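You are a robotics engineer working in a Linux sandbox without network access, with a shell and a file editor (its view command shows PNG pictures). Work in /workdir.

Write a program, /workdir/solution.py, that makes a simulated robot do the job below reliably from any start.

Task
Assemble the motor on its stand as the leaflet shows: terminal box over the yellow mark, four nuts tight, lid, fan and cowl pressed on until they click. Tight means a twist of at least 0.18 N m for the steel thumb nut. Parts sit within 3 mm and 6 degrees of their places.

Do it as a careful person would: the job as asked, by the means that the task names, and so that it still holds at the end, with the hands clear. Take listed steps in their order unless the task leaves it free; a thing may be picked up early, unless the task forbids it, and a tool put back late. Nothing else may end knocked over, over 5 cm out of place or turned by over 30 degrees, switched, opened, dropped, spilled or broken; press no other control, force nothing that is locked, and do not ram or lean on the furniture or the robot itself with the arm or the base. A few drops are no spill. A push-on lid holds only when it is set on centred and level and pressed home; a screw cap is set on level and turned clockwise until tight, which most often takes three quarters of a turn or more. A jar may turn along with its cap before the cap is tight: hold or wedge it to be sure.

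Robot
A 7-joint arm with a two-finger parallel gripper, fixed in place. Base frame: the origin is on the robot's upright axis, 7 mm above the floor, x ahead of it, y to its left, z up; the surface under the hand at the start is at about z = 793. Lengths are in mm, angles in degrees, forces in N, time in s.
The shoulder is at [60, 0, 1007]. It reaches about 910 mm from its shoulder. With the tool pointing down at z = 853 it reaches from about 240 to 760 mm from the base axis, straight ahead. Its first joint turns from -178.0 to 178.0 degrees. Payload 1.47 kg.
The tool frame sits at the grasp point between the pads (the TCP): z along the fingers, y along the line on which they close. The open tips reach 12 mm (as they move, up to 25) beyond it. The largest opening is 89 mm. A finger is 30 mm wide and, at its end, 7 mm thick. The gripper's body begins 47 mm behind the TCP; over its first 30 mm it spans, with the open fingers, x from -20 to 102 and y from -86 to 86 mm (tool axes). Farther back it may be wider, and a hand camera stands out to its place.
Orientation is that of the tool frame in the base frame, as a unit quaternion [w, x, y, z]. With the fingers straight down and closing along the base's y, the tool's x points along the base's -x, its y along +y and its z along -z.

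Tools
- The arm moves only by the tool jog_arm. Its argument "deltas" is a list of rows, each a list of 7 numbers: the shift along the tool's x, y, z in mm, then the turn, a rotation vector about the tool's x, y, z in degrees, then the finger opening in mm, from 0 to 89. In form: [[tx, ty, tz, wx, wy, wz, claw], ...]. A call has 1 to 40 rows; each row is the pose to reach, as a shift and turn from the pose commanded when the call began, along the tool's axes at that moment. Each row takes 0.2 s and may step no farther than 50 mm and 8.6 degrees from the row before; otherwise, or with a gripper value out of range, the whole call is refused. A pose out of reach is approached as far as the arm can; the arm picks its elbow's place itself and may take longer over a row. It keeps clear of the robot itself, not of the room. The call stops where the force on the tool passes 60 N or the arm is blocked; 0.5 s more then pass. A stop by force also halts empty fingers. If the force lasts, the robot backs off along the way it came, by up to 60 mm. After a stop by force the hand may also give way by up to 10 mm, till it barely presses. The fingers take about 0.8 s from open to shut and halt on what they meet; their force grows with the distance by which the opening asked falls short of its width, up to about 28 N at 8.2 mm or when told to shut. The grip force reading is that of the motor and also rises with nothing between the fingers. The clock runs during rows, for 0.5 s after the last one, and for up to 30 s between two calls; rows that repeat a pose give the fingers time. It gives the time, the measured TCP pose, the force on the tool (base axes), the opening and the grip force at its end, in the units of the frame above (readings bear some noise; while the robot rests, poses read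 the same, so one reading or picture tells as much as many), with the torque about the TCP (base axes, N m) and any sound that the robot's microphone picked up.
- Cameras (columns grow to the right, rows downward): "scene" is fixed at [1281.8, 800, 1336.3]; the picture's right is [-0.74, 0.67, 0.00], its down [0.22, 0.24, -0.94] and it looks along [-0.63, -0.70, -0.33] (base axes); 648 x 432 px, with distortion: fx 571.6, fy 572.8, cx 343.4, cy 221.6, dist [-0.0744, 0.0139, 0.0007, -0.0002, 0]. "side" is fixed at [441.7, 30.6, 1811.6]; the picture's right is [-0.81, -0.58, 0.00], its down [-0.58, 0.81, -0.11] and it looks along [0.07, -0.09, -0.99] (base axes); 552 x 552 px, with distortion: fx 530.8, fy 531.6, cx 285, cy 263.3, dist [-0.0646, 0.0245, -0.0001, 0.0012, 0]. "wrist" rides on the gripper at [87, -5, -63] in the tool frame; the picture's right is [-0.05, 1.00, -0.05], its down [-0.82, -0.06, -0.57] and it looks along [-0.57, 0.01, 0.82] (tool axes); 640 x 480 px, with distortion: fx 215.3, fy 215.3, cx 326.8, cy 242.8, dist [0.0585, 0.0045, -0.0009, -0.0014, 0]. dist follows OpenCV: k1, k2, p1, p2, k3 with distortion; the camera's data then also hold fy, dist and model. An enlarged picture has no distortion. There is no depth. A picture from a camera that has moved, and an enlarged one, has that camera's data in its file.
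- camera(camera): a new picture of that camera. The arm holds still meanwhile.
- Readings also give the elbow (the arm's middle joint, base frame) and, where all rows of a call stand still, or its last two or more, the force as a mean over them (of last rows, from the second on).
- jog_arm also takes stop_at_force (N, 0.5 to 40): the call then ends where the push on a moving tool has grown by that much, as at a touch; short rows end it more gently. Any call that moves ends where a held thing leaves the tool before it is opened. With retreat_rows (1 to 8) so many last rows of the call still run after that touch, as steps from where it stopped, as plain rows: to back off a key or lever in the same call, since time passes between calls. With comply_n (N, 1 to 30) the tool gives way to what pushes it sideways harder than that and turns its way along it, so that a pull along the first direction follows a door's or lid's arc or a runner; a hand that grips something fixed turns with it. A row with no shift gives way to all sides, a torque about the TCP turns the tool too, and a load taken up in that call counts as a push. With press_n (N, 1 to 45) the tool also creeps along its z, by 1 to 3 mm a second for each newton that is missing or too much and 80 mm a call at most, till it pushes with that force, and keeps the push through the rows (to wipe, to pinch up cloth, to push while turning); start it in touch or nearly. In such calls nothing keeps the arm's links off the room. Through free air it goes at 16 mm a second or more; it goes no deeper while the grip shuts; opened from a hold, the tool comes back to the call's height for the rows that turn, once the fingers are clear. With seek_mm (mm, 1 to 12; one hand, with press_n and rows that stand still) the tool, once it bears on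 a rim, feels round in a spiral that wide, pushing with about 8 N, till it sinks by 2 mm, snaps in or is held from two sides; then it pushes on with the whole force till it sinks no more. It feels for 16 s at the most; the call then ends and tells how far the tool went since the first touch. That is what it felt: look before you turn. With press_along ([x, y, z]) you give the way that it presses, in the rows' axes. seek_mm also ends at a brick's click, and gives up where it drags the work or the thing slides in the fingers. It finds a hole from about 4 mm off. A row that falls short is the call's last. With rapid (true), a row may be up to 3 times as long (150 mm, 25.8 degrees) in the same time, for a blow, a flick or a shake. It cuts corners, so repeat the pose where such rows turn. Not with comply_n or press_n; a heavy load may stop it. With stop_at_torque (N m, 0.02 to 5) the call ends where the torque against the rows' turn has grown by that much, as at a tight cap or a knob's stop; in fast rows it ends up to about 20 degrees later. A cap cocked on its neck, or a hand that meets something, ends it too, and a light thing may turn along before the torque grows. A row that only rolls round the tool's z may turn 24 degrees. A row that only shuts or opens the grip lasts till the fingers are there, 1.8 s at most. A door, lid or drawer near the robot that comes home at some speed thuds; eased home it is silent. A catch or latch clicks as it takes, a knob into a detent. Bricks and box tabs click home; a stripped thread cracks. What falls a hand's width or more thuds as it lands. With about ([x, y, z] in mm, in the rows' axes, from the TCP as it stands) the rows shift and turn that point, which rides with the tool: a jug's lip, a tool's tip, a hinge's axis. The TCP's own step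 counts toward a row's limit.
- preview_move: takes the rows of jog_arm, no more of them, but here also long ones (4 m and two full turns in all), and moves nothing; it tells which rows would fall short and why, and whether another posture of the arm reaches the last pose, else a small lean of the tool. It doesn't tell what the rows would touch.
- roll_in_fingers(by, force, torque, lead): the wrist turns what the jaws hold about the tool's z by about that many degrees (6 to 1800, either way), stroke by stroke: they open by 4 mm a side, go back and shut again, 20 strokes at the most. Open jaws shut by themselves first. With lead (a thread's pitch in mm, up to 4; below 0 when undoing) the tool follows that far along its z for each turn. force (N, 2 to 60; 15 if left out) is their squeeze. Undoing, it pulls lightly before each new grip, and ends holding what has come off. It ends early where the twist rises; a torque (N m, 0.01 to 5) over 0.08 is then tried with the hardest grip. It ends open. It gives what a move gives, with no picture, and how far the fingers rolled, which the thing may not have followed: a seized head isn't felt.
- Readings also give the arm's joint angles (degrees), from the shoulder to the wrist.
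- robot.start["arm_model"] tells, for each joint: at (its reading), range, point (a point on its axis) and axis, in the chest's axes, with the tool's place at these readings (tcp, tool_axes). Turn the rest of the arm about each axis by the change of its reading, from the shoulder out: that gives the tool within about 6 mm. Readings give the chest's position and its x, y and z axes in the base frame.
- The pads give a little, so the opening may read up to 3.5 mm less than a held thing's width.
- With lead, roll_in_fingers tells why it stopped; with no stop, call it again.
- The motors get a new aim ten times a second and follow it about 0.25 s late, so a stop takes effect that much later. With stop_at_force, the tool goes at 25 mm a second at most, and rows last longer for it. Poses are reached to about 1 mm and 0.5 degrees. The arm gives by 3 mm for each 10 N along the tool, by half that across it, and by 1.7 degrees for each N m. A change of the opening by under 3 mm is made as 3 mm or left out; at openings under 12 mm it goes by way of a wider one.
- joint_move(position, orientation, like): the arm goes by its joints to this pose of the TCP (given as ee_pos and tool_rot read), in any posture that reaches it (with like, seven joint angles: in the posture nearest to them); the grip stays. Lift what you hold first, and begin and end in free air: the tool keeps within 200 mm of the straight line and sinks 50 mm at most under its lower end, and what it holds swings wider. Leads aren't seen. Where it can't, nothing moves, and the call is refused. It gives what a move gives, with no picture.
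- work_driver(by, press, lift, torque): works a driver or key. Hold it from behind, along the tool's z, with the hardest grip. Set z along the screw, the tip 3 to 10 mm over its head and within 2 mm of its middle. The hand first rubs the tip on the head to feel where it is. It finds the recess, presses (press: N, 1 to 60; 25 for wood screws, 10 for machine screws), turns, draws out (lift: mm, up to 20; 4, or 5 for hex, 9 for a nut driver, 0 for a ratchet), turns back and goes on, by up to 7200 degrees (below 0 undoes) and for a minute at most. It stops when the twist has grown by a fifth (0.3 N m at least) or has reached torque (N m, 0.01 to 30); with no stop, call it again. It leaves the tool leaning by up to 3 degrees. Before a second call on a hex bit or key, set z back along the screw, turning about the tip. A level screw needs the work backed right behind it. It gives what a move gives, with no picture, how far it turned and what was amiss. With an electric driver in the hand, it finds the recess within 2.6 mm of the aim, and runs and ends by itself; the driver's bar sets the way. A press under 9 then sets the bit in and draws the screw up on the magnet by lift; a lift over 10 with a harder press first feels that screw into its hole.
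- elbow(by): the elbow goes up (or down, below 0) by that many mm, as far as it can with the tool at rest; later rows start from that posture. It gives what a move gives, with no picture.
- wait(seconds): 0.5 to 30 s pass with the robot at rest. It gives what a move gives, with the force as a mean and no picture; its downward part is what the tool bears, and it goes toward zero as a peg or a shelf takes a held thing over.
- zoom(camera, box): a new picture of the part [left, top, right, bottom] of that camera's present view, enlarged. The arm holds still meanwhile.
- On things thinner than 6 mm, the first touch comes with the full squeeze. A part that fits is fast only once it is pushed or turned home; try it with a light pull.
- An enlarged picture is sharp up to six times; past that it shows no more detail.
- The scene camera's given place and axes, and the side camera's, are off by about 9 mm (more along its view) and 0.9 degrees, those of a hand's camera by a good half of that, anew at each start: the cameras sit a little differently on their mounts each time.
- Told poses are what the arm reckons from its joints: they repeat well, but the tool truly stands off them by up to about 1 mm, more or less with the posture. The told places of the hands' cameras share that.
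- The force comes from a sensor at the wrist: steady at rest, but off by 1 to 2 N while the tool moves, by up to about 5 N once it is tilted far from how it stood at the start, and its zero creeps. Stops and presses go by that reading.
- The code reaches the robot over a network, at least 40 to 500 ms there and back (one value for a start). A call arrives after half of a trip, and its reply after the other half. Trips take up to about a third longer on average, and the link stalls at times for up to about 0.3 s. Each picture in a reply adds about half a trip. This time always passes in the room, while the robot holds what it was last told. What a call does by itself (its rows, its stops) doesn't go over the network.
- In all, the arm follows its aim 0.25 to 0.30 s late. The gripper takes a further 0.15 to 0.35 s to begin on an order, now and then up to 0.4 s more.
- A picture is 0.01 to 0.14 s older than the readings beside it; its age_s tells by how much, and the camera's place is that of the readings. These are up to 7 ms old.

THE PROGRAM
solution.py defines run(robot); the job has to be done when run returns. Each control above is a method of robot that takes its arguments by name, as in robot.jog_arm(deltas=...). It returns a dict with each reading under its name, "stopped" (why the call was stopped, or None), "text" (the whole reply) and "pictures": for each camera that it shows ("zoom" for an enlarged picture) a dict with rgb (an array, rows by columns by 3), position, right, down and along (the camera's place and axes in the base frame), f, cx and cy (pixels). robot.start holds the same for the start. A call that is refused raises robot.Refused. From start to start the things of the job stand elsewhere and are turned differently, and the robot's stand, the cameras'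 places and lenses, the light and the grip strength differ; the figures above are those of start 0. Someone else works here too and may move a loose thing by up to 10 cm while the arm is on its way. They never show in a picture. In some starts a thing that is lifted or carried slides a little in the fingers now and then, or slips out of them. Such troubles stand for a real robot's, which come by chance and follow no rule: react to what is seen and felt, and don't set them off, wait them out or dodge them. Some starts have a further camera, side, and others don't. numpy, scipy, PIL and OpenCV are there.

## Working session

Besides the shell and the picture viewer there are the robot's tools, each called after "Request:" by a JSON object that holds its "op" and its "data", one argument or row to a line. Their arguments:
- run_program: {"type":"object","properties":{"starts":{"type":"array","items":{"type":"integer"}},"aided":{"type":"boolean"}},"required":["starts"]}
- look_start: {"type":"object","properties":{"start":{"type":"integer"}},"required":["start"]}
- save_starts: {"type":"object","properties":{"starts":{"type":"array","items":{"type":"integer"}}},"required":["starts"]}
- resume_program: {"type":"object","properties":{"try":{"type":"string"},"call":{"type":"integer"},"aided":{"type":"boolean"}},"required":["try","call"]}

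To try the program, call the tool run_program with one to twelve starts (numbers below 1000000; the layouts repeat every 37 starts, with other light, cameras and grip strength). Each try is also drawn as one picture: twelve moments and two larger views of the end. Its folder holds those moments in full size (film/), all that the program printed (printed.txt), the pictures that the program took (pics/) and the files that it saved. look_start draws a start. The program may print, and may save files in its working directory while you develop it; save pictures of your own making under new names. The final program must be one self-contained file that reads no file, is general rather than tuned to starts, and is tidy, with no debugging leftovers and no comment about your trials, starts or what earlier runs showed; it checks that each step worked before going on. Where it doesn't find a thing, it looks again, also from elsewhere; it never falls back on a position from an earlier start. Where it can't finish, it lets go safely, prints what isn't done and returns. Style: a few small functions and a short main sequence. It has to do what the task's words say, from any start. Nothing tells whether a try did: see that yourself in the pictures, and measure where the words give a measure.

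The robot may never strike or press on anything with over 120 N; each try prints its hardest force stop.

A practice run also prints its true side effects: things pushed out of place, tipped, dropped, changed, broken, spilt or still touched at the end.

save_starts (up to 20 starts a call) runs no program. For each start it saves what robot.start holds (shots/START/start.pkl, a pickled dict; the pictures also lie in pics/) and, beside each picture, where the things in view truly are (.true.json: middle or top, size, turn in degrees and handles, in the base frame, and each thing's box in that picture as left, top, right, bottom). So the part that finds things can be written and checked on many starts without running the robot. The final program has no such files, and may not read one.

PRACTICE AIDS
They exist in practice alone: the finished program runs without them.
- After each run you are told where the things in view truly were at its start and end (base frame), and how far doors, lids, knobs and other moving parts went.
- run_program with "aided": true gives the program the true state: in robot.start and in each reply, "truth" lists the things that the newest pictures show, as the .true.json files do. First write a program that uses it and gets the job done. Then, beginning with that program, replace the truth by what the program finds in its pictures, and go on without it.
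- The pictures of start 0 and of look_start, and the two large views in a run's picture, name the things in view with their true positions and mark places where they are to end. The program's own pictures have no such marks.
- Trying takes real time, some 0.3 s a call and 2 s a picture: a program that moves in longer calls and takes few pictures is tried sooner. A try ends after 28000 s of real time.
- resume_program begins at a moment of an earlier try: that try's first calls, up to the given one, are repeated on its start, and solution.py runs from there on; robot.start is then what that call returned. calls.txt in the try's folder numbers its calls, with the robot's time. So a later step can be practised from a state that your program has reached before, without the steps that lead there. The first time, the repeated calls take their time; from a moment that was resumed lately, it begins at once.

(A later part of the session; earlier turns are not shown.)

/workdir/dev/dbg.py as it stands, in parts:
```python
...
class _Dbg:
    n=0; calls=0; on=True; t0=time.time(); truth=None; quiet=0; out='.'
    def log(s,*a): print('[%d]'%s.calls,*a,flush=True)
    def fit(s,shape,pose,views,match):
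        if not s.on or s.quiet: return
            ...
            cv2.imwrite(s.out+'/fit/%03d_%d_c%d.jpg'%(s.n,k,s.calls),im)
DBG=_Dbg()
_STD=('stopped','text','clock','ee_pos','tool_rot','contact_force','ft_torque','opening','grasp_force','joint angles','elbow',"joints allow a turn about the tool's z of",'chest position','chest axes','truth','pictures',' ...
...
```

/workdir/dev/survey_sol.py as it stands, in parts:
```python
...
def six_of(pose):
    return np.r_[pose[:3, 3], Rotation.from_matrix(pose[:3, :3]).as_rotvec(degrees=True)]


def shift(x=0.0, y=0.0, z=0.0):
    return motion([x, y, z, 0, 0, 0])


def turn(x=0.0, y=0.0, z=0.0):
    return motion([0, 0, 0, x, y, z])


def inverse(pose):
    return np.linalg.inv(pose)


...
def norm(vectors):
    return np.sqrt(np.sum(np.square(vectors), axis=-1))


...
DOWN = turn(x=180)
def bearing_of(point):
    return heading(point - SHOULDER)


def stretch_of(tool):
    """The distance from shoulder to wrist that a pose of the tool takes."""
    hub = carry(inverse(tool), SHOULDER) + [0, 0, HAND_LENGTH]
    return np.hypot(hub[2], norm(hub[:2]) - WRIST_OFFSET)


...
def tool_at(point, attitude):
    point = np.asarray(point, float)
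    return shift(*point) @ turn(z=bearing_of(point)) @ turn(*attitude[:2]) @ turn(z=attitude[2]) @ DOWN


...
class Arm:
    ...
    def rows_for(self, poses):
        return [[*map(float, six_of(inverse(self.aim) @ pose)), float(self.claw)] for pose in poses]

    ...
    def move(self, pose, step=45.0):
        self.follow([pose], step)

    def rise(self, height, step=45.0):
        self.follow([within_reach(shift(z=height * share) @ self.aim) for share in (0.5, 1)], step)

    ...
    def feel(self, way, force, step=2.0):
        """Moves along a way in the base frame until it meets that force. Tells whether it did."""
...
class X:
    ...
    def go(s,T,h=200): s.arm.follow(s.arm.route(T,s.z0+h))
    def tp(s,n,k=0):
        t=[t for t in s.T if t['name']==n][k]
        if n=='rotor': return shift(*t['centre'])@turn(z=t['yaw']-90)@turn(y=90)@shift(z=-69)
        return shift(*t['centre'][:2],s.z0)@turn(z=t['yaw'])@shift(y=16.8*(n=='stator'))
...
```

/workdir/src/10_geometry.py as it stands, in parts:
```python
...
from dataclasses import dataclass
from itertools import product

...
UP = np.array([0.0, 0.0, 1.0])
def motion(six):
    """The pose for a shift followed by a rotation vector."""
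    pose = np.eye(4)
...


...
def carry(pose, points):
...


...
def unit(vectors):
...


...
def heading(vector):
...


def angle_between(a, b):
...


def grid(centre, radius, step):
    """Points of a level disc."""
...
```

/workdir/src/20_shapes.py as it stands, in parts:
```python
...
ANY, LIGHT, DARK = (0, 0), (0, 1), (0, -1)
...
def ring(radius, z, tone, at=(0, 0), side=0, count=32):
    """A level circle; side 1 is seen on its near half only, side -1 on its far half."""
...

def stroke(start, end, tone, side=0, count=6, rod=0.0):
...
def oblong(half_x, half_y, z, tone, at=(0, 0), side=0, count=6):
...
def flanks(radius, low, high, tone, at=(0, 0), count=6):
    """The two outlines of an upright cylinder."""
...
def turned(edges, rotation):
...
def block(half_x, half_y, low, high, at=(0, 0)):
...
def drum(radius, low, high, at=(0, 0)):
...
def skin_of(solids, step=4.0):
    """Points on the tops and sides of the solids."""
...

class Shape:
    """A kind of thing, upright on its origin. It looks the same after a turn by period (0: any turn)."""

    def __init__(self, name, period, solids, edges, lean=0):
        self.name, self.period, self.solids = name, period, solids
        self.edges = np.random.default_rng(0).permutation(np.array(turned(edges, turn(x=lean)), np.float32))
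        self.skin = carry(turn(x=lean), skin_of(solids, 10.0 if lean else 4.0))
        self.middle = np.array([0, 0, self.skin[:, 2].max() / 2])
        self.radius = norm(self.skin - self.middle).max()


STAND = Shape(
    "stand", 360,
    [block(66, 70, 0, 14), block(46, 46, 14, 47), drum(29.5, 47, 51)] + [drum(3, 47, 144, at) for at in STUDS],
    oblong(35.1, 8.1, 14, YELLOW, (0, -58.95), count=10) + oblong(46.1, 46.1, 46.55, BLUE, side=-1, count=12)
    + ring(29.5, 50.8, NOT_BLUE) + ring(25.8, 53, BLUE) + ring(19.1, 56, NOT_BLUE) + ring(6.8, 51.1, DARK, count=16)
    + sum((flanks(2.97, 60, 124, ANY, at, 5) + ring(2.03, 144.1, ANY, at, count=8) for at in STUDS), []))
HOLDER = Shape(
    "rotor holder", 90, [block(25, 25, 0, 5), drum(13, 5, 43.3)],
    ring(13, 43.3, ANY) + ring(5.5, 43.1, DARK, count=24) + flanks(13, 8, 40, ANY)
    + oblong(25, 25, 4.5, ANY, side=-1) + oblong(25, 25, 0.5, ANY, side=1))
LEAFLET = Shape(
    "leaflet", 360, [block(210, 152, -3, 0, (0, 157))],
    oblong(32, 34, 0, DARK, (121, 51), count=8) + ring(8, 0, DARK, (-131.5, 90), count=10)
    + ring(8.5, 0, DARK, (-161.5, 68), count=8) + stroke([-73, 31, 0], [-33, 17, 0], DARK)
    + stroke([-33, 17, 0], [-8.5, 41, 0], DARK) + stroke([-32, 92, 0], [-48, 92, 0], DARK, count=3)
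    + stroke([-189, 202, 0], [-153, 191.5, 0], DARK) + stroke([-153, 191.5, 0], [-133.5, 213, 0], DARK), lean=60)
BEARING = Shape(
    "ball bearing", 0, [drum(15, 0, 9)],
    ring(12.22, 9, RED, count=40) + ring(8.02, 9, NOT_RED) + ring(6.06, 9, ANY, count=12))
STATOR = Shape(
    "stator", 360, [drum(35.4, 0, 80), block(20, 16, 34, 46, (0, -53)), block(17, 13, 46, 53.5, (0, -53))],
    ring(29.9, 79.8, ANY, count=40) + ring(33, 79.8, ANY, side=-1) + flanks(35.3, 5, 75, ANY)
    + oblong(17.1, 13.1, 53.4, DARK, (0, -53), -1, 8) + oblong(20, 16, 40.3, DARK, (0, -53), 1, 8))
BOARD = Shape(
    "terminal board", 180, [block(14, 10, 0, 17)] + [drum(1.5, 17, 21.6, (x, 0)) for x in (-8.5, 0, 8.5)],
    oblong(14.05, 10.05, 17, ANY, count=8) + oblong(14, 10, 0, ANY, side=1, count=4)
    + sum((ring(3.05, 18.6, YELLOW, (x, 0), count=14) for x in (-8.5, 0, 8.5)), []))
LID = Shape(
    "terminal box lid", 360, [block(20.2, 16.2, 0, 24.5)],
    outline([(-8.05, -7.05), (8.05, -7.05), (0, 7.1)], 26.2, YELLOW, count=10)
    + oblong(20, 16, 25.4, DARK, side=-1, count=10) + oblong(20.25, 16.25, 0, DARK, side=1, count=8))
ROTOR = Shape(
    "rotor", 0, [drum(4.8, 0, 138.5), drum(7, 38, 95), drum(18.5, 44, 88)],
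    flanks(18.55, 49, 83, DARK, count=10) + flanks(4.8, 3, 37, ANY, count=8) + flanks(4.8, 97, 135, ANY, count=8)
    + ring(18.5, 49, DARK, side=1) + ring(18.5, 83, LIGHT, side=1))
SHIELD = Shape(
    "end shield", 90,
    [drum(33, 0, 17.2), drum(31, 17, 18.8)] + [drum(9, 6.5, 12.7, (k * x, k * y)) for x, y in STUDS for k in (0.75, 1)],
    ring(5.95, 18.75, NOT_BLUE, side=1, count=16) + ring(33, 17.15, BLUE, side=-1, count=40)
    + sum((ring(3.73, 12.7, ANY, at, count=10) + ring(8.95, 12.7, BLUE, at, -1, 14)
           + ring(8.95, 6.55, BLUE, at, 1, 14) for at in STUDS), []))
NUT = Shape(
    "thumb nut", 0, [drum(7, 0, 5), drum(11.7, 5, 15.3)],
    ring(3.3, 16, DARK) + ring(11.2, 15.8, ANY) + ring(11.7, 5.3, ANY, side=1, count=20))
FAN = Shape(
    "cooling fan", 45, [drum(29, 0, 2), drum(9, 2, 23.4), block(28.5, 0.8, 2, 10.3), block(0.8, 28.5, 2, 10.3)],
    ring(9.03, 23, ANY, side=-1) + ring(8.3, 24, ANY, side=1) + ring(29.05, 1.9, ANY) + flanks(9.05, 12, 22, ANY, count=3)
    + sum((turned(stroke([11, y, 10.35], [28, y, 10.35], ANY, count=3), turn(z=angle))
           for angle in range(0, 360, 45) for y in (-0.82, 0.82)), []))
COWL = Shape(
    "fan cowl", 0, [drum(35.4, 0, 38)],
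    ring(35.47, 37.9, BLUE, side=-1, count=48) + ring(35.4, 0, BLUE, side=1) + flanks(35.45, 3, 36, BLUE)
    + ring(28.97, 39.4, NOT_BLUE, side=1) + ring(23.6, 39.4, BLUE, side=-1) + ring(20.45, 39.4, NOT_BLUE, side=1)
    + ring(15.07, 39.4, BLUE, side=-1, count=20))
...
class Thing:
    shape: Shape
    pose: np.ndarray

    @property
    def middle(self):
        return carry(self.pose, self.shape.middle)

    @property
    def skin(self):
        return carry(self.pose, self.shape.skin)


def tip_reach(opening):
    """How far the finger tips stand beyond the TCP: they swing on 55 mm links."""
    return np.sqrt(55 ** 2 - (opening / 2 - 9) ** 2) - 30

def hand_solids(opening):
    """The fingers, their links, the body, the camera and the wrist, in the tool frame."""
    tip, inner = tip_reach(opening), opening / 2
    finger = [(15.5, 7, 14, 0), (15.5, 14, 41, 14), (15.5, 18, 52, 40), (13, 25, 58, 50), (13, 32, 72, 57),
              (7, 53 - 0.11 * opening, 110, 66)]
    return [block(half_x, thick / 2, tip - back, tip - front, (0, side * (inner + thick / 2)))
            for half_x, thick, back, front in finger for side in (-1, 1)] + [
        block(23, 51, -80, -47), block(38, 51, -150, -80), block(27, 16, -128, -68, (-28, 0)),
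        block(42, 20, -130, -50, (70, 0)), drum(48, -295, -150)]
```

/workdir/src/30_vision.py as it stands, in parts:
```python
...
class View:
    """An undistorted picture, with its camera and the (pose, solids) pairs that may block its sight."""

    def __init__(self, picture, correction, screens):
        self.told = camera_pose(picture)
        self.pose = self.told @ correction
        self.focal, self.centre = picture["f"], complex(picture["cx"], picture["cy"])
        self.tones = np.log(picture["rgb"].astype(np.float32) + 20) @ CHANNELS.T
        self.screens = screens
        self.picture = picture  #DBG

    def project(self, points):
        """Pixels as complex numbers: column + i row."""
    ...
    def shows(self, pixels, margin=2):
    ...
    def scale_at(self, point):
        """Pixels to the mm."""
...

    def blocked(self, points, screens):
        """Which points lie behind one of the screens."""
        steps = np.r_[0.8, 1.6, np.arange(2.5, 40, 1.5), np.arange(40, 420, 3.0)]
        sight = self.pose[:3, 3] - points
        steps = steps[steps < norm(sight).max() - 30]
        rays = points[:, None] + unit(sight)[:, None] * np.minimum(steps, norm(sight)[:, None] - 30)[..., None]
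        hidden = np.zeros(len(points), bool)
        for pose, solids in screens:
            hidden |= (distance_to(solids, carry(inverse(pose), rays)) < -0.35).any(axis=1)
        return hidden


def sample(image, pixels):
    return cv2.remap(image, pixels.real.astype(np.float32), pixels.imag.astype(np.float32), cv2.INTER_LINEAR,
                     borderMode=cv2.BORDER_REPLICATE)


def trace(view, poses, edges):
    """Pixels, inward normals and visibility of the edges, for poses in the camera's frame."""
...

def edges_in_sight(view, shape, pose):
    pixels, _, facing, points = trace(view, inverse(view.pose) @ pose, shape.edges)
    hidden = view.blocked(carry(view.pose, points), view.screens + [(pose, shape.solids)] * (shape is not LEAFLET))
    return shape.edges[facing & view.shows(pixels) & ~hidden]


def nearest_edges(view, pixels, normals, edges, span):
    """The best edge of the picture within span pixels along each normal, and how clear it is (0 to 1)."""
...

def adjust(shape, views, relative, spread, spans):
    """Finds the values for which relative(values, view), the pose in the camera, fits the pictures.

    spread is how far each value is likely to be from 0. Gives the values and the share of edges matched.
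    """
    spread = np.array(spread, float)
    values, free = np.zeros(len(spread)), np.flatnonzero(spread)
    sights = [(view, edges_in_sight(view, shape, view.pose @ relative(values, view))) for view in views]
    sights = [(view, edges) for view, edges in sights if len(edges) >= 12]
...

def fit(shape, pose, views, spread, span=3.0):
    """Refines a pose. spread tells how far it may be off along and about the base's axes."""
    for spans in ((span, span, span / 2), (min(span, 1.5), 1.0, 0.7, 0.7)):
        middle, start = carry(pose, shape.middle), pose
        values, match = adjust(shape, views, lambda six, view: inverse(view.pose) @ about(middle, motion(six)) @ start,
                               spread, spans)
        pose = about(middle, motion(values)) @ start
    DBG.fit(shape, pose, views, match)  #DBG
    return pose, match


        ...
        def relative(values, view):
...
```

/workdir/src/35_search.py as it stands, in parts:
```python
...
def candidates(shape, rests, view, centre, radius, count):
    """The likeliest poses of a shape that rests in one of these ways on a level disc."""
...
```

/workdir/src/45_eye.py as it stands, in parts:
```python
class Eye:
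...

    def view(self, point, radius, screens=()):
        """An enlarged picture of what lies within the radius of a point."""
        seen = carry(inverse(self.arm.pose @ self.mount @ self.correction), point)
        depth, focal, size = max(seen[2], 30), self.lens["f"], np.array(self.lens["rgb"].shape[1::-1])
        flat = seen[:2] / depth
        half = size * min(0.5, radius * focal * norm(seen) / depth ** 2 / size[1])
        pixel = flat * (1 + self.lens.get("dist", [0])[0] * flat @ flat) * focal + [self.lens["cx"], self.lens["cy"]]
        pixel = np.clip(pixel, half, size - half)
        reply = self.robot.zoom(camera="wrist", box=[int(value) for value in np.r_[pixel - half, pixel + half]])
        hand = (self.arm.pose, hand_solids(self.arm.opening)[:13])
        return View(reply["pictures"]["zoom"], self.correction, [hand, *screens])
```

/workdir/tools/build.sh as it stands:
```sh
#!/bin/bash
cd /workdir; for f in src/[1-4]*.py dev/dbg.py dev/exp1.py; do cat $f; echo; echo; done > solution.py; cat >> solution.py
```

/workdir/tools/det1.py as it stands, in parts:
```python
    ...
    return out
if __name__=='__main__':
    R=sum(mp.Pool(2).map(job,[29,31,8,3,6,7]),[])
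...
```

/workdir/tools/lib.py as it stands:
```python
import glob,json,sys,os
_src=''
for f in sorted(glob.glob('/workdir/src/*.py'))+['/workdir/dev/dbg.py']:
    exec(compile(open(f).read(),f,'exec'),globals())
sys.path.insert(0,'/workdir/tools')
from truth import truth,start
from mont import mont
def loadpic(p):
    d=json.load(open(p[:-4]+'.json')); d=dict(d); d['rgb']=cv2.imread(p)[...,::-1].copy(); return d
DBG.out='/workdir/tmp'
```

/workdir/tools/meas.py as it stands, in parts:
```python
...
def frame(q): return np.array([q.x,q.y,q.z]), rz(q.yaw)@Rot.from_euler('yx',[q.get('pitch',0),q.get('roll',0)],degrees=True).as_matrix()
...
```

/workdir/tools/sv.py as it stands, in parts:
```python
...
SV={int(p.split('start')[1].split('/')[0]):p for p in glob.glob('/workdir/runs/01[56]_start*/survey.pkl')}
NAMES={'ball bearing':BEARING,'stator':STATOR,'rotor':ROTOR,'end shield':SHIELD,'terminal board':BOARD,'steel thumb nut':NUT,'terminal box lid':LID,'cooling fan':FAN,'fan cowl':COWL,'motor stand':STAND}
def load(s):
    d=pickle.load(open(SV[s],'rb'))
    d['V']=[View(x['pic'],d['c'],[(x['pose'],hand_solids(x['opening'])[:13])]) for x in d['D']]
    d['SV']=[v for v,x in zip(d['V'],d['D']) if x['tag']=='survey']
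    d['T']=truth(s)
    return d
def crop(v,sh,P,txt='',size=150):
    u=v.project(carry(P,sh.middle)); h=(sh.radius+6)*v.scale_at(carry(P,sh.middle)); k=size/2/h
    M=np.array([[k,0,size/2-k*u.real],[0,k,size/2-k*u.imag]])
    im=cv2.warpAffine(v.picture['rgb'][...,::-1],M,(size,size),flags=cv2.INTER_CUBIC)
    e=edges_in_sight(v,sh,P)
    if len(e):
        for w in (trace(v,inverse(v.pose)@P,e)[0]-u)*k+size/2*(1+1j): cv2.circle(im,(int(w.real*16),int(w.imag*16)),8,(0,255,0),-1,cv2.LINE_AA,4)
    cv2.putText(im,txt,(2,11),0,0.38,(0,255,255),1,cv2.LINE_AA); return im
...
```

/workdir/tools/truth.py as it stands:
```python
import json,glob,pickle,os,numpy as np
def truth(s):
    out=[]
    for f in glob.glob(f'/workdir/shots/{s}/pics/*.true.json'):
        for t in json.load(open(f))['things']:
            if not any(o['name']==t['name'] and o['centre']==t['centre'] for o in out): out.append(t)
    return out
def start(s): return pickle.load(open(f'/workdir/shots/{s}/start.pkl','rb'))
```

View /workdir/tmp/a.jpg

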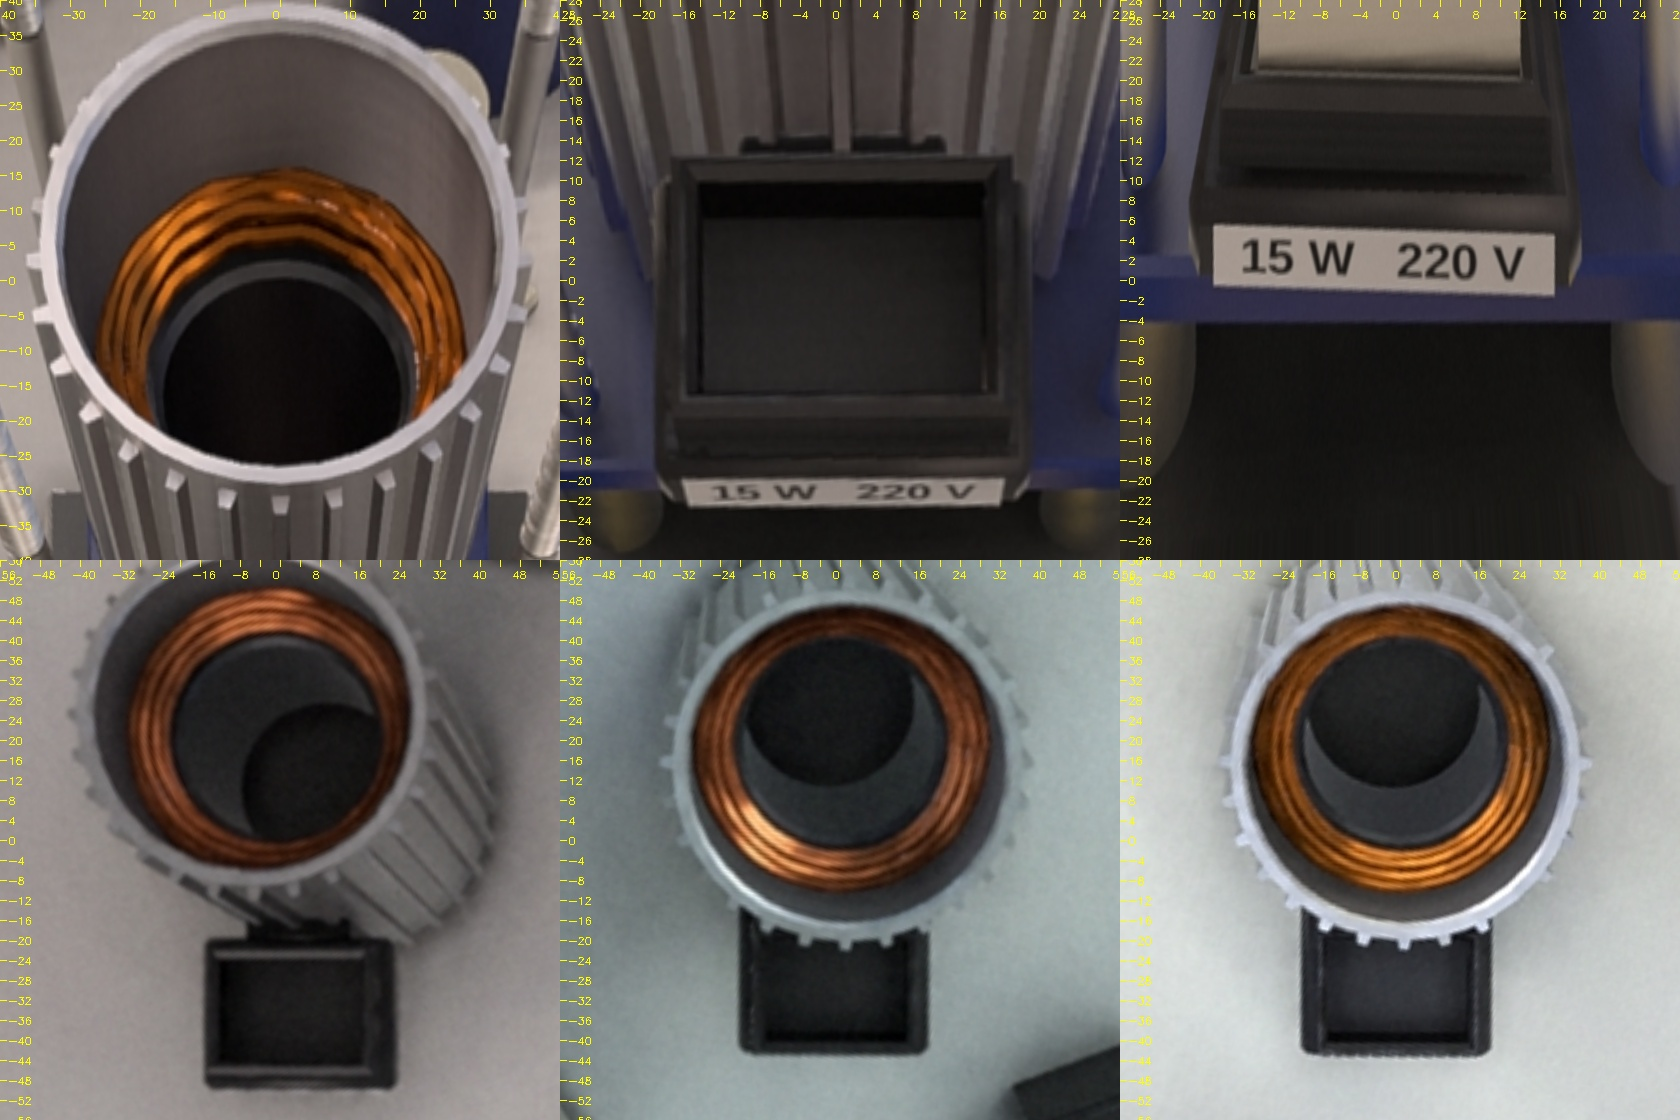

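```bash
cd /workdir && python3 - <<'E'
exec(open('/workdir/tools/lib.py').read())
m=start(0)['arm_model']; print([j['range'] for j in m['joints']] if 'joints' in m else m)
L=[]
for s in range(37):
    for t in truth(s):
        if t['name']!='leaflet': L.append((round(norm(np.array(t['centre'][:2])-[60,0])),s,t['name'],round(bearing_of(np.array(t['centre'])))))
L.sort(); print(L[:14]); print(L[-24:])
E
tools/build.sh <<'E'
def run(robot):
    s=X(robot); a=s.arm; s.T=robot.start['truth']; s.z0=795
    a.claw=0; s.go(tool_at([460,0,1050],[0,0,0]),300)
    for r in (140,170,200,230,260,290):
        out=''
        for lean in (-30,-15,0,10,20,30):
            for h in (30,130,260):
                T=tool_at([60+r,0,800+h],[0,lean,0])
                rep=robot.preview_move(deltas=a.rows_for([T])); out+='x' if rep.get('would fall short') else '.'
            out+='(%d) '%stretch_of(tool_at([60+r,0,830],[0,lean,0]))
        print(r,out)
    print(robot.preview_move(deltas=a.rows_for([tool_at([200,0,830],[0,0,0])]))['text'])
    print({k:v for k,v in robot.preview_move(deltas=a.rows_for([tool_at([400,0,830],[0,0,0])])).items()})
    S=s.tp('motor stand'); T=min([S@turn(z=k)@shift(x=92,z=5+25)@DOWN for k in (0,180)],key=lambda T:-min(norm(np.array(t['centre'][:2])-T[:2,3]) for t in s.T))
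    s.go(shift(z=40)@T,220); a.feel([0,0,-40],5); a.feel(-T[:3,0]*25,35,1); print(a.force,six_of(inverse(T)@a.pose)); a.move(T); a.rise(100); robot.camera(camera='wrist')
E
```

```text
{'at': [-36.25, -3.11, -3.96, 105.15, -0.21, 77.92, 139.84], 'range': [[-175.0, 175.0], [-116.0, 118.0], [-175.0, 175.0], [-3.0, 181.0], [-175.0, 175.0], [-95.0, 178.0], [-175.0, 175.0]], 'point': [[60.0, 0.0, 0.0], [60.0, 0.0, 0.0], [47.2, 9.4, 292.6], [87.2, -24.4, 295.4], [355.4, -251.1, 299.7], [355.4, -251.1, 299.7], [413.5, -300.1, 202.7]], 'axis': [[0.0, 0.0, 1.0], [0.5914, 0.8064, 0.0], [-0.0438, 0.0321, 0.9985], [0.6455, 0.7637, 0.0037], [0.7474, -0.6307, -0.2087], [0.6449, 0.7643, 0.0001], [0.0004, -0.0002, -1.0]], 'slides': [False, False, False, False, False, False, False], 'tcp': [413.6, -300.2, 53.0], 'tool_axes': [[-1.0, 0.0, -0.0004], [0.0, 1.0, -0.0002], [0.0004, -0.0002, -1.0]]}
[(228, 24, 'steel thumb nut', 26), (232, 16, 'cooling fan', 17), (257, 6, 'cooling fan', 23), (266, 30, 'ball bearing', -24), (268, 13, 'cooling fan', 32), (275, 35, 'cooling fan', 15), (278, 5, 'terminal box lid', 49), (283, 2, 'ball bearing', 27), (283, 4, 'cooling fan', -90), (285, 35, 'steel thumb nut', 31), (290, 15, 'cooling fan', 42), (290, 30, 'terminal board', -39), (294, 16, 'steel thumb nut', 48), (295, 30, 'terminal box lid', -57)]
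[(742, 9, 'terminal board', 25), (743, 14, 'ball bearing', 49), (745, 29, 'stator', 47), (750, 28, 'stator', 48), (753, 0, 'stator', -5), (757, 6, 'stator', 38), (763, 7, 'steel thumb nut', 23), (763, 33, 'terminal board', 29), (766, 33, 'steel thumb nut', 44), (768, 22, 'ball bearing', 46), (769, 13, 'ball bearing', 56), (771, 17, 'stator', 43), (782, 7, 'stator', 40), (782, 36, 'ball bearing', -7), (791, 22, 'terminal board', 40), (796, 8, 'stator', 54), (811, 22, 'stator', 58), (814, 20, 'stator', 57), (816, 3, 'ball bearing', 82), (821, 3, 'stator', 59), (823, 29, 'steel thumb nut', 29), (841, 5, 'lid', 48), (850, 1, 'lid', 90), (881, 8, 'terminal box lid', 59)]
```

Request:
{"op": "run_program", "data": {
  "starts": [26],
  "aided": true
}}

```text
start 26: the program ran to its end; ended at 37 s after 119 calls; force stops 0; side effects: none; picture: runs/017_start26/film.png
truly, at the start (base frame, mm): ball bearing middle [108.0, 545.0, 799.0], turned 82.0 degrees; ball bearing middle [165.0, 368.0, 799.0], turned -6.0 degrees; stator middle [-16.0, 533.0, 835.0], turned 1.0 degrees; rotor middle [98.0, 474.0, 813.0], turned 45.0 degrees; end shield middle [327.0, 313.0, 804.0], turned -41.0 degrees; terminal board middle [86.0, 379.0, 806.0], turned 108.0 degrees; steel thumb nut middle [129.0, 587.0, 803.0], turned -64.0 degrees; steel thumb nut middle [145.0, 407.0, 803.0], turned 131.0 degrees; steel thumb nut middle [54.0, 649.0, 803.0], turned 25.0 degrees; steel thumb nut middle [350.0, 232.0, 803.0], turned 104.0 degrees; terminal box lid middle [425.0, 355.0, 808.0], turned -157.0 degrees; cooling fan middle [252.0, 227.0, 807.0], turned -16.0 degrees; fan cowl middle [513.0, 429.0, 815.0], turned -167.0 degrees; motor stand middle [295.0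, 491.0, 867.0], turned -92.0 degrees
truly, at the end (base frame, mm): ball bearing middle [108.0, 545.0, 799.0], turned 82.0 degrees; ball bearing middle [165.0, 368.0, 799.0], turned -6.0 degrees; stator middle [-16.0, 533.0, 835.0], turned 1.0 degrees; rotor middle [98.0, 474.0, 813.0], turned 45.0 degrees; end shield middle [327.0, 313.0, 804.0], turned -41.0 degrees; terminal board middle [86.0, 379.0, 806.0], turned 108.0 degrees; steel thumb nut middle [129.0, 587.0, 803.0], turned -64.0 degrees; steel thumb nut middle [145.0, 407.0, 803.0], turned 131.0 degrees; steel thumb nut middle [54.0, 649.0, 803.0], turned 25.0 degrees; steel thumb nut middle [350.0, 232.0, 803.0], turned 104.0 degrees; terminal box lid middle [425.0, 355.0, 808.0], turned -157.0 degrees; cooling fan middle [252.0, 227.0, 807.0], turned -16.0 degrees; fan cowl middle [513.0, 429.0, 815.0], turned -167.0 degrees; motor stand middle [295.0, 491.0, 867.0], turned -92.0 degrees; leaflet middle [546.0, 666.0, 928.0], turned -50.0 degrees
(41) x..(94) ...(133) ...(172) ...(211) 
170 xx.(19) x..(52) ...(117) ...(159) ...(200) ...(239) 
200 xx.(10) x..(75) ...(142) ...(185) ...(227) ...(268) 
230 x..(40) ...(101) ...(169) ...(213) ...(256) ...(297) 
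260 x..(70) ...(129) ...(196) ...(241) ...(284) ...(326) 
290 ...(100) ...(158) ...(225) ...(269) ...(313) ...(355) 
would fall short: row 1 (row 1: joint 2, 4 at its end (1 is at the shoulder); short by 6.0 mm and 0.0 degrees; another posture of the arm reaches the last pose)
{'stopped': None, 'text': 'every row is in reach', 'every row is in reach': '', 'truth': [{'name': 'ball bearing', 'centre': [108.0, 545.0, 799.0], 'size': [30.0, 30.0, 9.0], 'yaw': 82.0, 'tilt': 0, 'foot_top_z': [795.0, 804.0]}, {'name': 'ball bearing', 'centre': [165.0, 368.0, 799.0], 'size': [30.0, 30.0, 9.0], 'yaw': -6.0, 'tilt': 0, 'foot_top_z': [795.0, 804.0]}, {'name': 'stator', 'centre': [-16.0, 533.0, 835.0], 'size': [71.0, 105.0, 80.0], 'yaw': 1.0, 'tilt': 0, 'foot_top_z': [795.0, 875.0]}, {'name': 'rotor', 'centre': [98.0, 474.0, 813.0], 'size': [37.0, 37.0, 138.0], 'yaw': 45.0, 'tilt': 90, 'foot_top_z': [795.0, 832.0]}, {'name': 'end shield', 'centre': [327.0, 313.0, 804.0], 'size': [92.0, 92.0, 19.0], 'yaw': -41.0, 'tilt': 0, 'foot_top_z': [795.0, 814.0]}, {'name': 'terminal board', 'centre': [86.0, 379.0, 806.0], 'size': [28.0, 20.0, 22.0], 'yaw': 108.0, 'tilt': 0, 'foot_top_z': [795.0, 816.0]}, {'name': 'steel thumb nut', 'centre': [129.0, 587.0, 803.0], 'size': [24.0, 24.0, 16.0], 'yaw': -64.0, 'tilt': 0, 'foot_top_z': [795.0, 811.0]}, {'name': 'steel thumb nut', 'centre': [145.0, 407.0, 803.0], 'size': [24.0, 24.0, 16.0], 'yaw': 131.0, 'tilt': 0, 'foot_top_z': [795.0, 811.0]}, {'name': 'steel thumb nut', 'centre': [54.0, 649.0, 803.0], 'size': [24.0, 24.0, 16.0], 'yaw': 25.0, 'tilt': 0, 'foot_top_z': [795.0, 811.0]}, {'name': 'steel thumb nut', 'centre': [350.0, 232.0, 803.0], 'size': [24.0, 24.0, 16.0], 'yaw': 104.0, 'tilt': 0, 'foot_top_z': [795.0, 811.0]}, {'name': 'terminal box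 lid', 'centre': [425.0, 355.0, 808.0], 'size': [40.0, 32.0, 26.0], 'yaw': -157.0, 'tilt': 0, 'foot_top_z': [795.0, 821.0]}, {'name': 'cooling fan', 'centre': [252.0, 227.0, 807.0], 'size': [58.0, 58.0, 24.0], 'yaw': -16.0, 'tilt': 0, 'foot_top_z': [795.0, 819.0]}, {'name': 'fan cowl', 'centre': [513.0, 429.0, 815.0], 'size': [71.0, 71.0, 40.0], 'yaw': -167.0, 'tilt': 0, 'foot_top_z': [795.0, 834.0]}], 'pictures': {}}
[ -5.4 -28.2  13. ] [-11.17  -0.52   0.7   -0.3    1.46   0.27]
```

```bash
cd /workdir && python3 - <<'E'
exec(open('/workdir/tools/sv.py').read())
for s in range(40):
    T=truth(s)
    for t in T:
        if t['name'] not in NAMES and t['name']!='leaflet':
            n=min((round(norm(np.array(o['centre'][:2])-t['centre'][:2])),o['name']) for o in T if o['name'] in NAMES)
            print(s,t['name'],t['centre'],t['size'],t['foot_top_z'],n)
E
```

```text
1 dusting brush [16.0, 713.0, 817.0] [220.0, 51.0, 17.0] [809.0, 826.0] (88, 'terminal board')
1 lid [63.0, 850.0, 1019.0] [32.0, 32.0, 13.0] [1013.0, 1026.0] (229, 'terminal board')
5 lid [620.0, 627.0, 1012.0] [32.0, 32.0, 13.0] [1006.0, 1019.0] (229, 'rotor')
5 dusting brush [374.0, 655.0, 811.0] [220.0, 51.0, 17.0] [802.0, 819.0] (219, 'rotor')
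38 lid [63.0, 850.0, 1019.0] [32.0, 32.0, 13.0] [1013.0, 1026.0] (229, 'terminal board')
39 dusting brush [276.0, 666.0, 801.0] [220.0, 51.0, 17.0] [793.0, 810.0] (190, 'stator')
```

```bash
cd /workdir && cp -r src src_v0 && python3 - <<'E'
import re
def sub(f,a,b,n=1):
    s=open(f).read(); assert a in s,(f,a); open(f,'w').write(s.replace(a,b) if n==0 else s.replace(a,b,n))
f='src/20_shapes.py'; s=open(f).read()
i=s.index('class Shape:'); j=s.index('STAND = Shape(')
s=s[:i]+'''class Shape:
    """A kind of thing, upright on its origin. It looks the same after a turn by period (0: any turn).

    It is found by its bold edges; the fine ones only serve to place it more exactly.
    """

    def __init__(self, name, period, solids, bold=(), fine=(), grain=4.0):
        self.name, self.period, self.solids = name, period, solids
        self.bold = np.random.default_rng(0).permutation(np.array(bold, np.float32))
        self.edges = np.array([*bold, *fine], np.float32)
        self.skin = skin_of(solids, grain)
        self.middle = UP * self.skin[:, 2].max() / 2
        self.radius = norm(self.skin - self.middle).max()


'''+s[j:]
s=s.replace('''[block(210, 152, -3, 0, (0, 157))]''','''[block(210, 155, -9, 0, (0, 155))]''').replace('DARK), lean=60)','DARK),\n    grain=9.0)')
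i=s.index('STATOR = Shape('); j=s.index('BOARD = Shape(')
s=s[:i]+'''STATOR = Shape(
    "stator", 360,
    [drum(35.4, 0, 76.4), drum(33, 76, 80), block(20, 16, 40, 46, (0, -53)), block(17, 13, 46, 53.5, (0, -53))],
    ring(29.9, 79.8, ANY, count=40) + ring(33, 79.8, ANY, side=-1) + flanks(35.3, 5, 75, ANY)
    + oblong(19.7, 15.7, 45.7, DARK, (0, -53), -1, 10) + oblong(20, 16, 40.8, DARK, (0, -53), 1, 10),
    turned(oblong(17, 3, 69.2, LIGHT, (0, 42.6)), turn(x=90))
    + sum((turned(stroke([33.6, -1, 76.5], [35.2, -1, 76.5], LIGHT, count=1)
                  + stroke([35.2, 1, 76.5], [33.6, 1, 76.5], LIGHT, count=1), turn(z=angle))
           for angle in range(0, 360, 15)), []))
STATOR.skin = STATOR.skin[norm(STATOR.skin[:, :2]) > 29.9]
'''+s[j:]
s=s.replace('''+ ring(18.5, 49, DARK, side=1) + ring(18.5, 83, LIGHT, side=1))''','''+ ring(18.5, 49, DARK, side=1) + ring(18.5, 83, LIGHT, side=1),
    ring(4, 0.1, ANY, count=20) + ring(4, 138.4, ANY, count=20))''')
s=s.replace('''def hand_solids(opening):
    """The fingers, their links, the body, the camera and the wrist, in the tool frame."""''','''@lru_cache
def hand(opening):
    """The fingers, their links, the body, the camera and the wrist, in the tool frame."""''')
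s=s.replace('''    return [block(half_x, thick / 2, tip - back, tip - front, (0, side * (inner + thick / 2)))
            for half_x, thick, back, front in finger for side in (-1, 1)] + [
        block(23, 51, -80, -47), block(38, 51, -150, -80), block(27, 16, -128, -68, (-28, 0)),
        block(42, 20, -130, -50, (70, 0)), drum(48, -295, -150)]''','''    fingers = [block(half_x, thick / 2, tip - back, tip - front, (0, side * (inner + thick / 2)))
               for half_x, thick, back, front in finger for side in (-1, 1)]
    body = [block(23, 51, -80, -47), block(38, 51, -150, -80), block(27, 16, -128, -68, (-28, 0)),
            block(42, 20, -130, -50, (70, 0)), drum(48, -295, -150)]
    return Shape("hand", 360, fingers + body, grain=25.0)''')
open(f,'w').write(s)
sub('src/10_geometry.py','from itertools','from functools import lru_cache\nfrom itertools')
f='src/30_vision.py'; s=open(f).read()
s=s.replace('''"""An undistorted picture, with its camera and the (pose, solids) pairs that may block its sight."""

    def __init__(self, picture, correction, screens):''','''"""An undistorted picture, with its camera and the hand that carries it."""

    def __init__(self, picture, correction, carrier):''').replace('self.screens = screens','self.carrier = carrier')
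i=s.index('    def blocked('); j=s.index('def sample(')
s=s[:i]+'''    def blocked(self, points, screens):
        """Which points lie behind the hand or one of the screening things."""
        steps = np.r_[0.8, 1.6, np.arange(2.5, 40, 1.5), np.arange(40, 500, 3.0)]
        sight = self.pose[:3, 3] - points
        steps = np.minimum(steps[steps < max(norm(sight).max() - 50, 2)], np.maximum(norm(sight)[:, None] - 50, 1))
        rays = points[:, None] + unit(sight)[:, None] * steps[..., None]
        hidden = np.zeros(rays.shape[:2], bool)
        for thing in [self.carrier, *screens]:
            near = norm(rays - thing.middle) < thing.shape.radius
            hidden[near] |= thing.distance_to(rays[near]) < -0.35
        return hidden.any(axis=1)


'''+s[j:]
s=s.replace('''def edges_in_sight(view, shape, pose):
    pixels, _, facing, points = trace(view, inverse(view.pose) @ pose, shape.edges)
    hidden = view.blocked(carry(view.pose, points), view.screens + [(pose, shape.solids)] * (shape is not LEAFLET))
    return shape.edges[facing & view.shows(pixels) & ~hidden]''','''def in_sight(view, thing, screens):
    """Which of a thing's edges the view shows."""
    pixels, _, facing, points = trace(view, inverse(view.pose) @ thing.pose, thing.shape.edges)
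    shown = facing & view.shows(pixels)
    if shown.any():
        shown[shown] = ~view.blocked(carry(view.pose, points[shown]), [thing, *screens])
    return shown''')
i=s.index('def adjust(')
s=s[:i]+'''def adjust(sights, relative, spread, spans):
    """The values for which relative(values, view), a pose in the camera, puts the edges on those of the views.

    spread tells how far each value is likely to be from 0, and spans how far to look for edges in each round.
    """
    spread = np.array(spread, float)
    values, free = np.zeros(len(spread)), np.flatnonzero(spread)
    sights = [(view, edges) for view, edges in sights if len(edges) >= 10]
    for span in spans if sights else ():
        misses, slopes, weights = [], [], []
        for view, edges in sights:
            pixels, normals, _, points = trace(view, relative(values, view), edges)
            scale = view.focal / max(np.median(points[:, 2]), 30)
            found, clear = nearest_edges(view, pixels, normals, edges, max(span * scale, 2))
            nudged = [trace(view, relative(values + 0.01 * np.eye(len(values))[k], view), edges)[0] for k in free]
            slopes.append(((np.array(nudged) - pixels) / normals).real.T / 0.01 / scale)
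            misses.append(((found - pixels) / normals).real / scale)
            weights.append(clear)
        miss, slope, clear = np.concatenate(misses), np.concatenate(slopes), np.concatenate(weights)
        step, slack = np.zeros(len(free)), max(span / 4, 0.4 / scale)
        for widen in (3, 2, 1, 1, 1):
            weight = clear / (1 + ((miss - slope @ step) / (slack * widen)) ** 2) ** 2 / (2 * slack) ** 2
            step = np.linalg.solve(slope.T @ (slope * weight[:, None]) + np.diag(spread[free] ** -2),
                                   slope.T @ (weight * miss) - values[free] / spread[free] ** 2)
        values[free] += step
    return values


def fit(thing, views, spread, screens=(), span=3.0, axes=np.eye(4)):
    """The thing as the views show it. spread tells how far it may be off along and about the axes."""
    for spans in ((span, span, span / 2), (min(span, 1.5), 1.0, 0.7, 0.7)):
        pivot = shift(*thing.middle - axes[:3, 3]) @ axes
        rest = inverse(pivot) @ thing.pose
        sights = [(view, thing.shape.edges[in_sight(view, thing, screens)]) for view in views]
        six = adjust(sights, lambda values, view: inverse(view.pose) @ pivot @ motion(values) @ rest, spread, spans)
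        thing = Thing(thing.shape, pivot @ motion(six) @ rest)
    thing.score = evidence(thing, views, screens)
    DBG.fit(thing, views, screens)  #DBG
    return thing


def likeness(view, slopes, poses, edges):
    """For each pose in the camera's frame, how well the edges agree with the picture's slopes (up to 1)."""
    scores = []
    for batch in np.array_split(poses.astype(np.float32), len(poses) * len(edges) // 20000 + 1):
        pixels, normals, facing, _ = trace(view, batch, edges)
        shown = view.shows(pixels) & facing
        pixels = (pixels + np.complex64(0.5 + 0.5j)) * shown
        slope = slopes[pixels.imag.astype(int), pixels.real.astype(int), edges[:, 10].astype(int)] * normals.conj()
        across = np.where(edges[:, 11] == 0, np.abs(slope.real), slope.real * edges[:, 11])
        scores.append(np.sum((across - 0.7 * np.abs(slope.imag)) * shown, axis=1) / np.maximum(facing.sum(axis=1), 1))
    return np.concatenate(scores)


def evidence(thing, views, screens):
    """How clearly the views show the thing where it is thought to be; a glimpse of it counts for less."""
    total, count, bold = 0.0, 0, thing.shape.bold
    for view in views:
        edges = thing.shape.edges[:len(bold)][in_sight(view, thing, screens)[:len(bold)]]
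        if len(edges):
            slopes = view.slopes(max(1.2, 0.4 * view.scale_at(thing.middle)))
            total += len(edges) * likeness(view, slopes, (inverse(view.pose) @ thing.pose)[None], edges)[0]
            count += len(edges)
    return float(total / max(count, 0.35 * len(bold)))


def calibrate(stand, views):
    """The stand and the correction to the camera's told pose that fit all views together."""
    pose, correction = stand.pose, np.eye(4)
    for spans in ((14, 14, 10, 10, 7), (7, 5, 4, 3, 2), (2, 1.5, 1, 0.7, 0.7)):
        sights = [(view, STAND.edges[in_sight(view, Thing(STAND, pose), [])]) for view in views]
        values = adjust(sights, lambda guess, view: inverse(view.pose @ motion(guess[6:])) @ pose @ motion(guess[:6]),
                        [20, 20, 20, 0, 0, 10, 5, 5, 5, 0.7, 0.7, 0.7], spans)
        pose, correction = pose @ motion(values[:6]), correction @ motion(values[6:])
        for view in views:
            view.pose = view.told @ correction
    return Thing(STAND, pose, evidence(Thing(STAND, pose), views, [])), correction
'''
open(f,'w').write(s)
sub('src/20_shapes.py','''    pose: np.ndarray

''','''    pose: np.ndarray
    score: float = 0.0

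''')
sub('src/20_shapes.py','''        return carry(self.pose, self.shape.skin)
''','''        return carry(self.pose, self.shape.skin)

    def distance_to(self, points):
        return distance_to(self.shape.solids, carry(inverse(self.pose), points))
''')
open('src/35_search.py','w').write('''def candidates(shape, rest, view, level, count):
    """The likeliest places in a view for a shape that rests in this way on a surface at that level."""
    step, camera = np.clip(shape.radius / 9, 3.0, 9.0), inverse(view.pose)
    swing = min(20.0, 80 * step / shape.radius)
    centre = view.pose[:3, 3] + view.pose[:3, 2] * (level - view.pose[2, 3]) / view.pose[2, 2]
    blur = max(1.0, 0.55 * step * view.scale_at(centre))
    places = grid(centre, 400, step)
    places = places[view.shows(view.project(places + carry(rest, shape.middle)))]
    slopes, poses = view.slopes(blur), []
    for yaw in np.arange(0, (shape.period or 1) if abs(rest[2, 2]) > 0.99 else 360, swing):
        tries = np.tile(camera @ turn(z=yaw) @ rest, (len(places), 1, 1))
        tries[:, :3, 3] += places @ camera[:3, :3].T
        poses.extend(tries[np.argsort(-likeness(view, slopes, tries, shape.bold[:28]))[:len(tries) // 70 + 10]])
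    poses = np.reshape(poses, (-1, 4, 4))
    poses = view.pose @ poses[np.argsort(-likeness(view, slopes, poses, shape.bold))]
    nudges = np.array([motion([x * step, y * step, 0, 0, 0, yaw * swing])
                       for x, y, yaw in product(np.linspace(-0.8, 0.8, 5), repeat=3)])
    slopes, found = view.slopes(max(0.8, blur / 2.5)), []
    while len(poses) and len(found) < 4 * count:
        middles = poses[:, :3, :3] @ shape.middle + poses[:, :3, 3]
        tries = shift(*middles[0]) @ nudges @ shift(*-middles[0]) @ poses[0]
        scores = likeness(view, slopes, camera @ tries, shape.bold)
        found.append(Thing(shape, tries[scores.argmax()], scores.max()))
        poses = poses[(norm(middles - middles[0]) > 2.5 * step) | (norm(poses[:, :3, 1] - poses[0, :3, 1]) > 0.4)]
    return sorted(found, key=lambda thing: -thing.score)[:count]
''')
sub('src/45_eye.py','def view(self, point, radius, screens=()):','def view(self, point, radius):')
sub('src/45_eye.py','''        hand = (self.arm.pose, hand_solids(self.arm.opening)[:13])
        return View(reply["pictures"]["zoom"], self.correction, [hand, *screens])''','''        return View(reply["pictures"]["zoom"], self.correction, Thing(hand(round(self.arm.opening)), self.arm.pose))''')
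s=open('dev/dbg.py').read(); i=s.index('    def fit('); j=s.index('DBG=_Dbg()')
s=s[:i]+'''    def fit(s,t,views,screens):
        if not s.on or s.quiet: return
        s.n+=1; os.makedirs(s.out+'/fit',exist_ok=True); pose=t.pose
        s.log('fit%03d'%s.n,t.shape.name,pose[:3,3],'yaw %.1f tilt %.1f score %.2f'%(heading(pose[:3,0]),angle_between(pose[:3,2],UP),t.score),sys._getframe(2).f_code.co_name)
        for k,v in enumerate(views[-2:]):
            im=v.picture['rgb'][...,::-1].copy(); e=t.shape.edges[in_sight(v,t,screens)]
            if len(e):
              for u in trace(v,inverse(v.pose)@pose,e)[0]: cv2.circle(im,(int(u.real*16),int(u.imag*16)),22,(0,255,0),-1,cv2.LINE_AA,4)
            cv2.imwrite(s.out+'/fit/%03d_%d_c%d.jpg'%(s.n,k,s.calls),im)
'''+s[j:]
s=s.replace("def log(s,*a): print('[%d]'%s.calls,*a,flush=True)","def log(s,*a):\n        with open(s.out+'/log.txt','a') as f: print('[%d]'%s.calls,*a,file=f)")
open('dev/dbg.py','w').write(s)
sub('tools/sv.py',"[(x['pose'],hand_solids(x['opening'])[:13])]","Thing(hand(round(x['opening'])),x['pose'])")
sub('tools/sv.py',"e=edges_in_sight(v,sh,P)","e=sh.edges[in_sight(v,Thing(sh,P),[])]")
E
cat > src/38_bench.py <<'E'
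# ---------------------------------------------------------------- what is on the bench

KIT = {LEAFLET: 1, STATOR: 1, SHIELD: 1, COWL: 1, BEARING: 2, LID: 1, BOARD: 1, FAN: 1, HOLDER: 1, ROTOR: 1, NUT: 4}
LYING = shift(z=18.5) @ turn(y=90) @ shift(z=-66)
LEANING = [shift(z=4 + 66 * np.cos(np.radians(lean))) @ turn(y=lean) @ shift(z=-66) for lean in (14, 28, 42, 56, 70)]
RESTS = {LEAFLET: [[turn(x=60)]], ROTOR: [[LYING], LEANING]}
ON_TABLE, ANYHOW = [5, 5, 0.3, 0, 0, 8], [5, 5, 5, 8, 8, 8]
SEEN = 0.3


class Bench:
    """The stand with the parts put on it (motor), and the other things round it (loose)."""

    def __init__(self, stand):
        self.stand, self.level = stand, stand.pose[2, 3]
        self.motor, self.loose = [stand], []

    def others(self, *left_out):
        return [thing for thing in self.motor + self.loose if thing not in left_out]

    def missing(self, shape):
        return KIT[shape] - sum(thing.shape is shape for thing in self.others())

    def has_room(self, thing):
        return all(other.distance_to(thing.skin).min() > -4 for other in self.others())

    def find(self, shape, rests, views):
        """Adds what the views show of a missing kind of thing."""
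        hunches = [hunch for view, rest in product(views, rests)
                   for hunch in candidates(shape, rest, view, self.level, KIT[shape] * 2 + 2)
                   if hunch.score > SEEN * 0.7 and not view.blocked(hunch.middle[None], self.others())[0]]
        hunches = sorted(filter(self.has_room, hunches), key=lambda hunch: -hunch.score)[:5 * KIT[shape] + len(rests)]
        found = [fit(hunch, views, ON_TABLE if len(rests) == 1 else ANYHOW, self.others(), 4) for hunch in hunches]
        DBG.found = found  #DBG
        for thing in sorted(found, key=lambda thing: -thing.score):
            if self.missing(shape) and thing.score > SEEN and self.has_room(thing):
                self.loose.append(thing)
E
cat > tools/det2.py <<'E'
exec(open('/workdir/tools/sv.py').read())
DBG.quiet=1
import multiprocessing as mp
cv2.setNumThreads(1)
INV={v:k for k,v in NAMES.items()}; INV[LEAFLET]='leaflet'; INV[HOLDER]='holder'
def err(t,T):
    mid=carry(t.pose,t.shape.middle+([0,-16.8,0] if t.shape is STATOR else [0,154,0] if t.shape is LEAFLET else np.zeros(3)))
    return min([norm((mid-o['centre'])[:2]) for o in T if o['name']==INV[t.shape]] or [-1])
def job(s):
    d=load(s); b=Bench(Thing(STAND,d['S'])); out='%2d '%s; t0=time.time(); T=d['T']+d['truth']+d['last']
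    for sh in KIT:
        for rests in RESTS.get(sh,[[np.eye(4)]]):
            if b.missing(sh): b.find(sh,rests,d['SV'])
        mine=[t for t in b.loose if t.shape is sh]; fp=max([t.score for t in DBG.found if b.has_room(t)]+[0])
        out+='%s %.2f/%.2f e%.0f%s| '%(sh.name.split()[-1][:4],min([t.score for t in mine] or [0]),fp,max([err(t,T) for t in mine] or [0]),' MISS' if b.missing(sh) else '')
    pickle.dump([(t.shape.name,t.pose) for t in b.others()],open('/workdir/tmp/bench%d.pkl'%s,'wb'))
    return out+'%.0fs'%(time.time()-t0)
if __name__=='__main__':
    for o in mp.Pool(2).imap(job,[int(a) for a in sys.argv[1:]] or sorted(SV)): print(o,flush=True)
E
time OMP_NUM_THREADS=1 python3 tools/det2.py 29 31 14 17 7 27
```

```text
29 leaf 0.89/0.89 e23| stat 0.70/0.70 e0| shie 0.47/0.47 e1| cowl 0.44/0.44 e1| bear 0.65/0.66 e1| lid 0.51/0.51 e2| boar 0.64/0.64 e1| fan 0.54/0.00 e1| hold 0.72/0.72 e-1| roto 0.45/0.09 e1| nut 0.73/0.75 e2| 74s
31 leaf 0.85/0.85 e23| stat 0.72/0.72 e1| shie 0.45/0.45 e1| cowl 0.55/0.55 e1| bear 0.71/0.72 e2| lid 0.61/0.61 e2| boar 0.67/0.67 e2| fan 0.59/0.22 e1| hold 0.00/0.23 e0 MISS| roto 0.00/0.25 e0 MISS| nut 0.74/0.76 e2| 76s
14 leaf 0.87/0.87 e22| stat 0.71/0.71 e1| shie 0.47/0.47 e0| cowl 0.49/0.49 e0| bear 0.69/0.69 e1| lid 0.63/0.63 e1| boar 0.66/0.66 e1| fan 0.56/0.19 e1| hold 0.62/0.62 e-1| roto 0.53/0.00 e1| nut 0.69/0.73 e1| 49s
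17 leaf 0.83/0.83 e-1| stat 0.76/0.76 e0| shie 0.49/0.49 e0| cowl 0.50/0.50 e0| bear 0.66/0.67 e1| lid 0.71/0.71 e1| boar 0.67/0.67 e1| fan 0.58/0.22 e1| hold 0.70/0.70 e-1| roto 0.47/0.05 e6| nut 0.72/0.73 e1| 47s
 7 leaf 0.85/0.85 e23| stat 0.66/0.66 e1| shie 0.46/0.46 e1| cowl 0.44/0.44 e1| bear 0.70/0.70 e1| lid 0.71/0.71 e1| boar 0.60/0.60 e1| fan 0.57/0.24 e0| hold 0.62/0.62 e-1| roto 0.59/0.26 e1| nut 0.66/0.67 e1| 51s
27 leaf 0.86/0.86 e22| stat 0.69/0.69 e0| shie 0.52/0.52 e0| cowl 0.52/0.52 e2| bear 0.69/0.69 e1| lid 0.70/0.70 e1| boar 0.61/0.61 e1| fan 0.59/0.21 e1| hold 0.71/0.71 e-1| roto 0.61/0.09 e0| nut 0.70/0.72 e1| 48s
real	2m54.580s
user	5m38.256s
sys	0m5.302s
```

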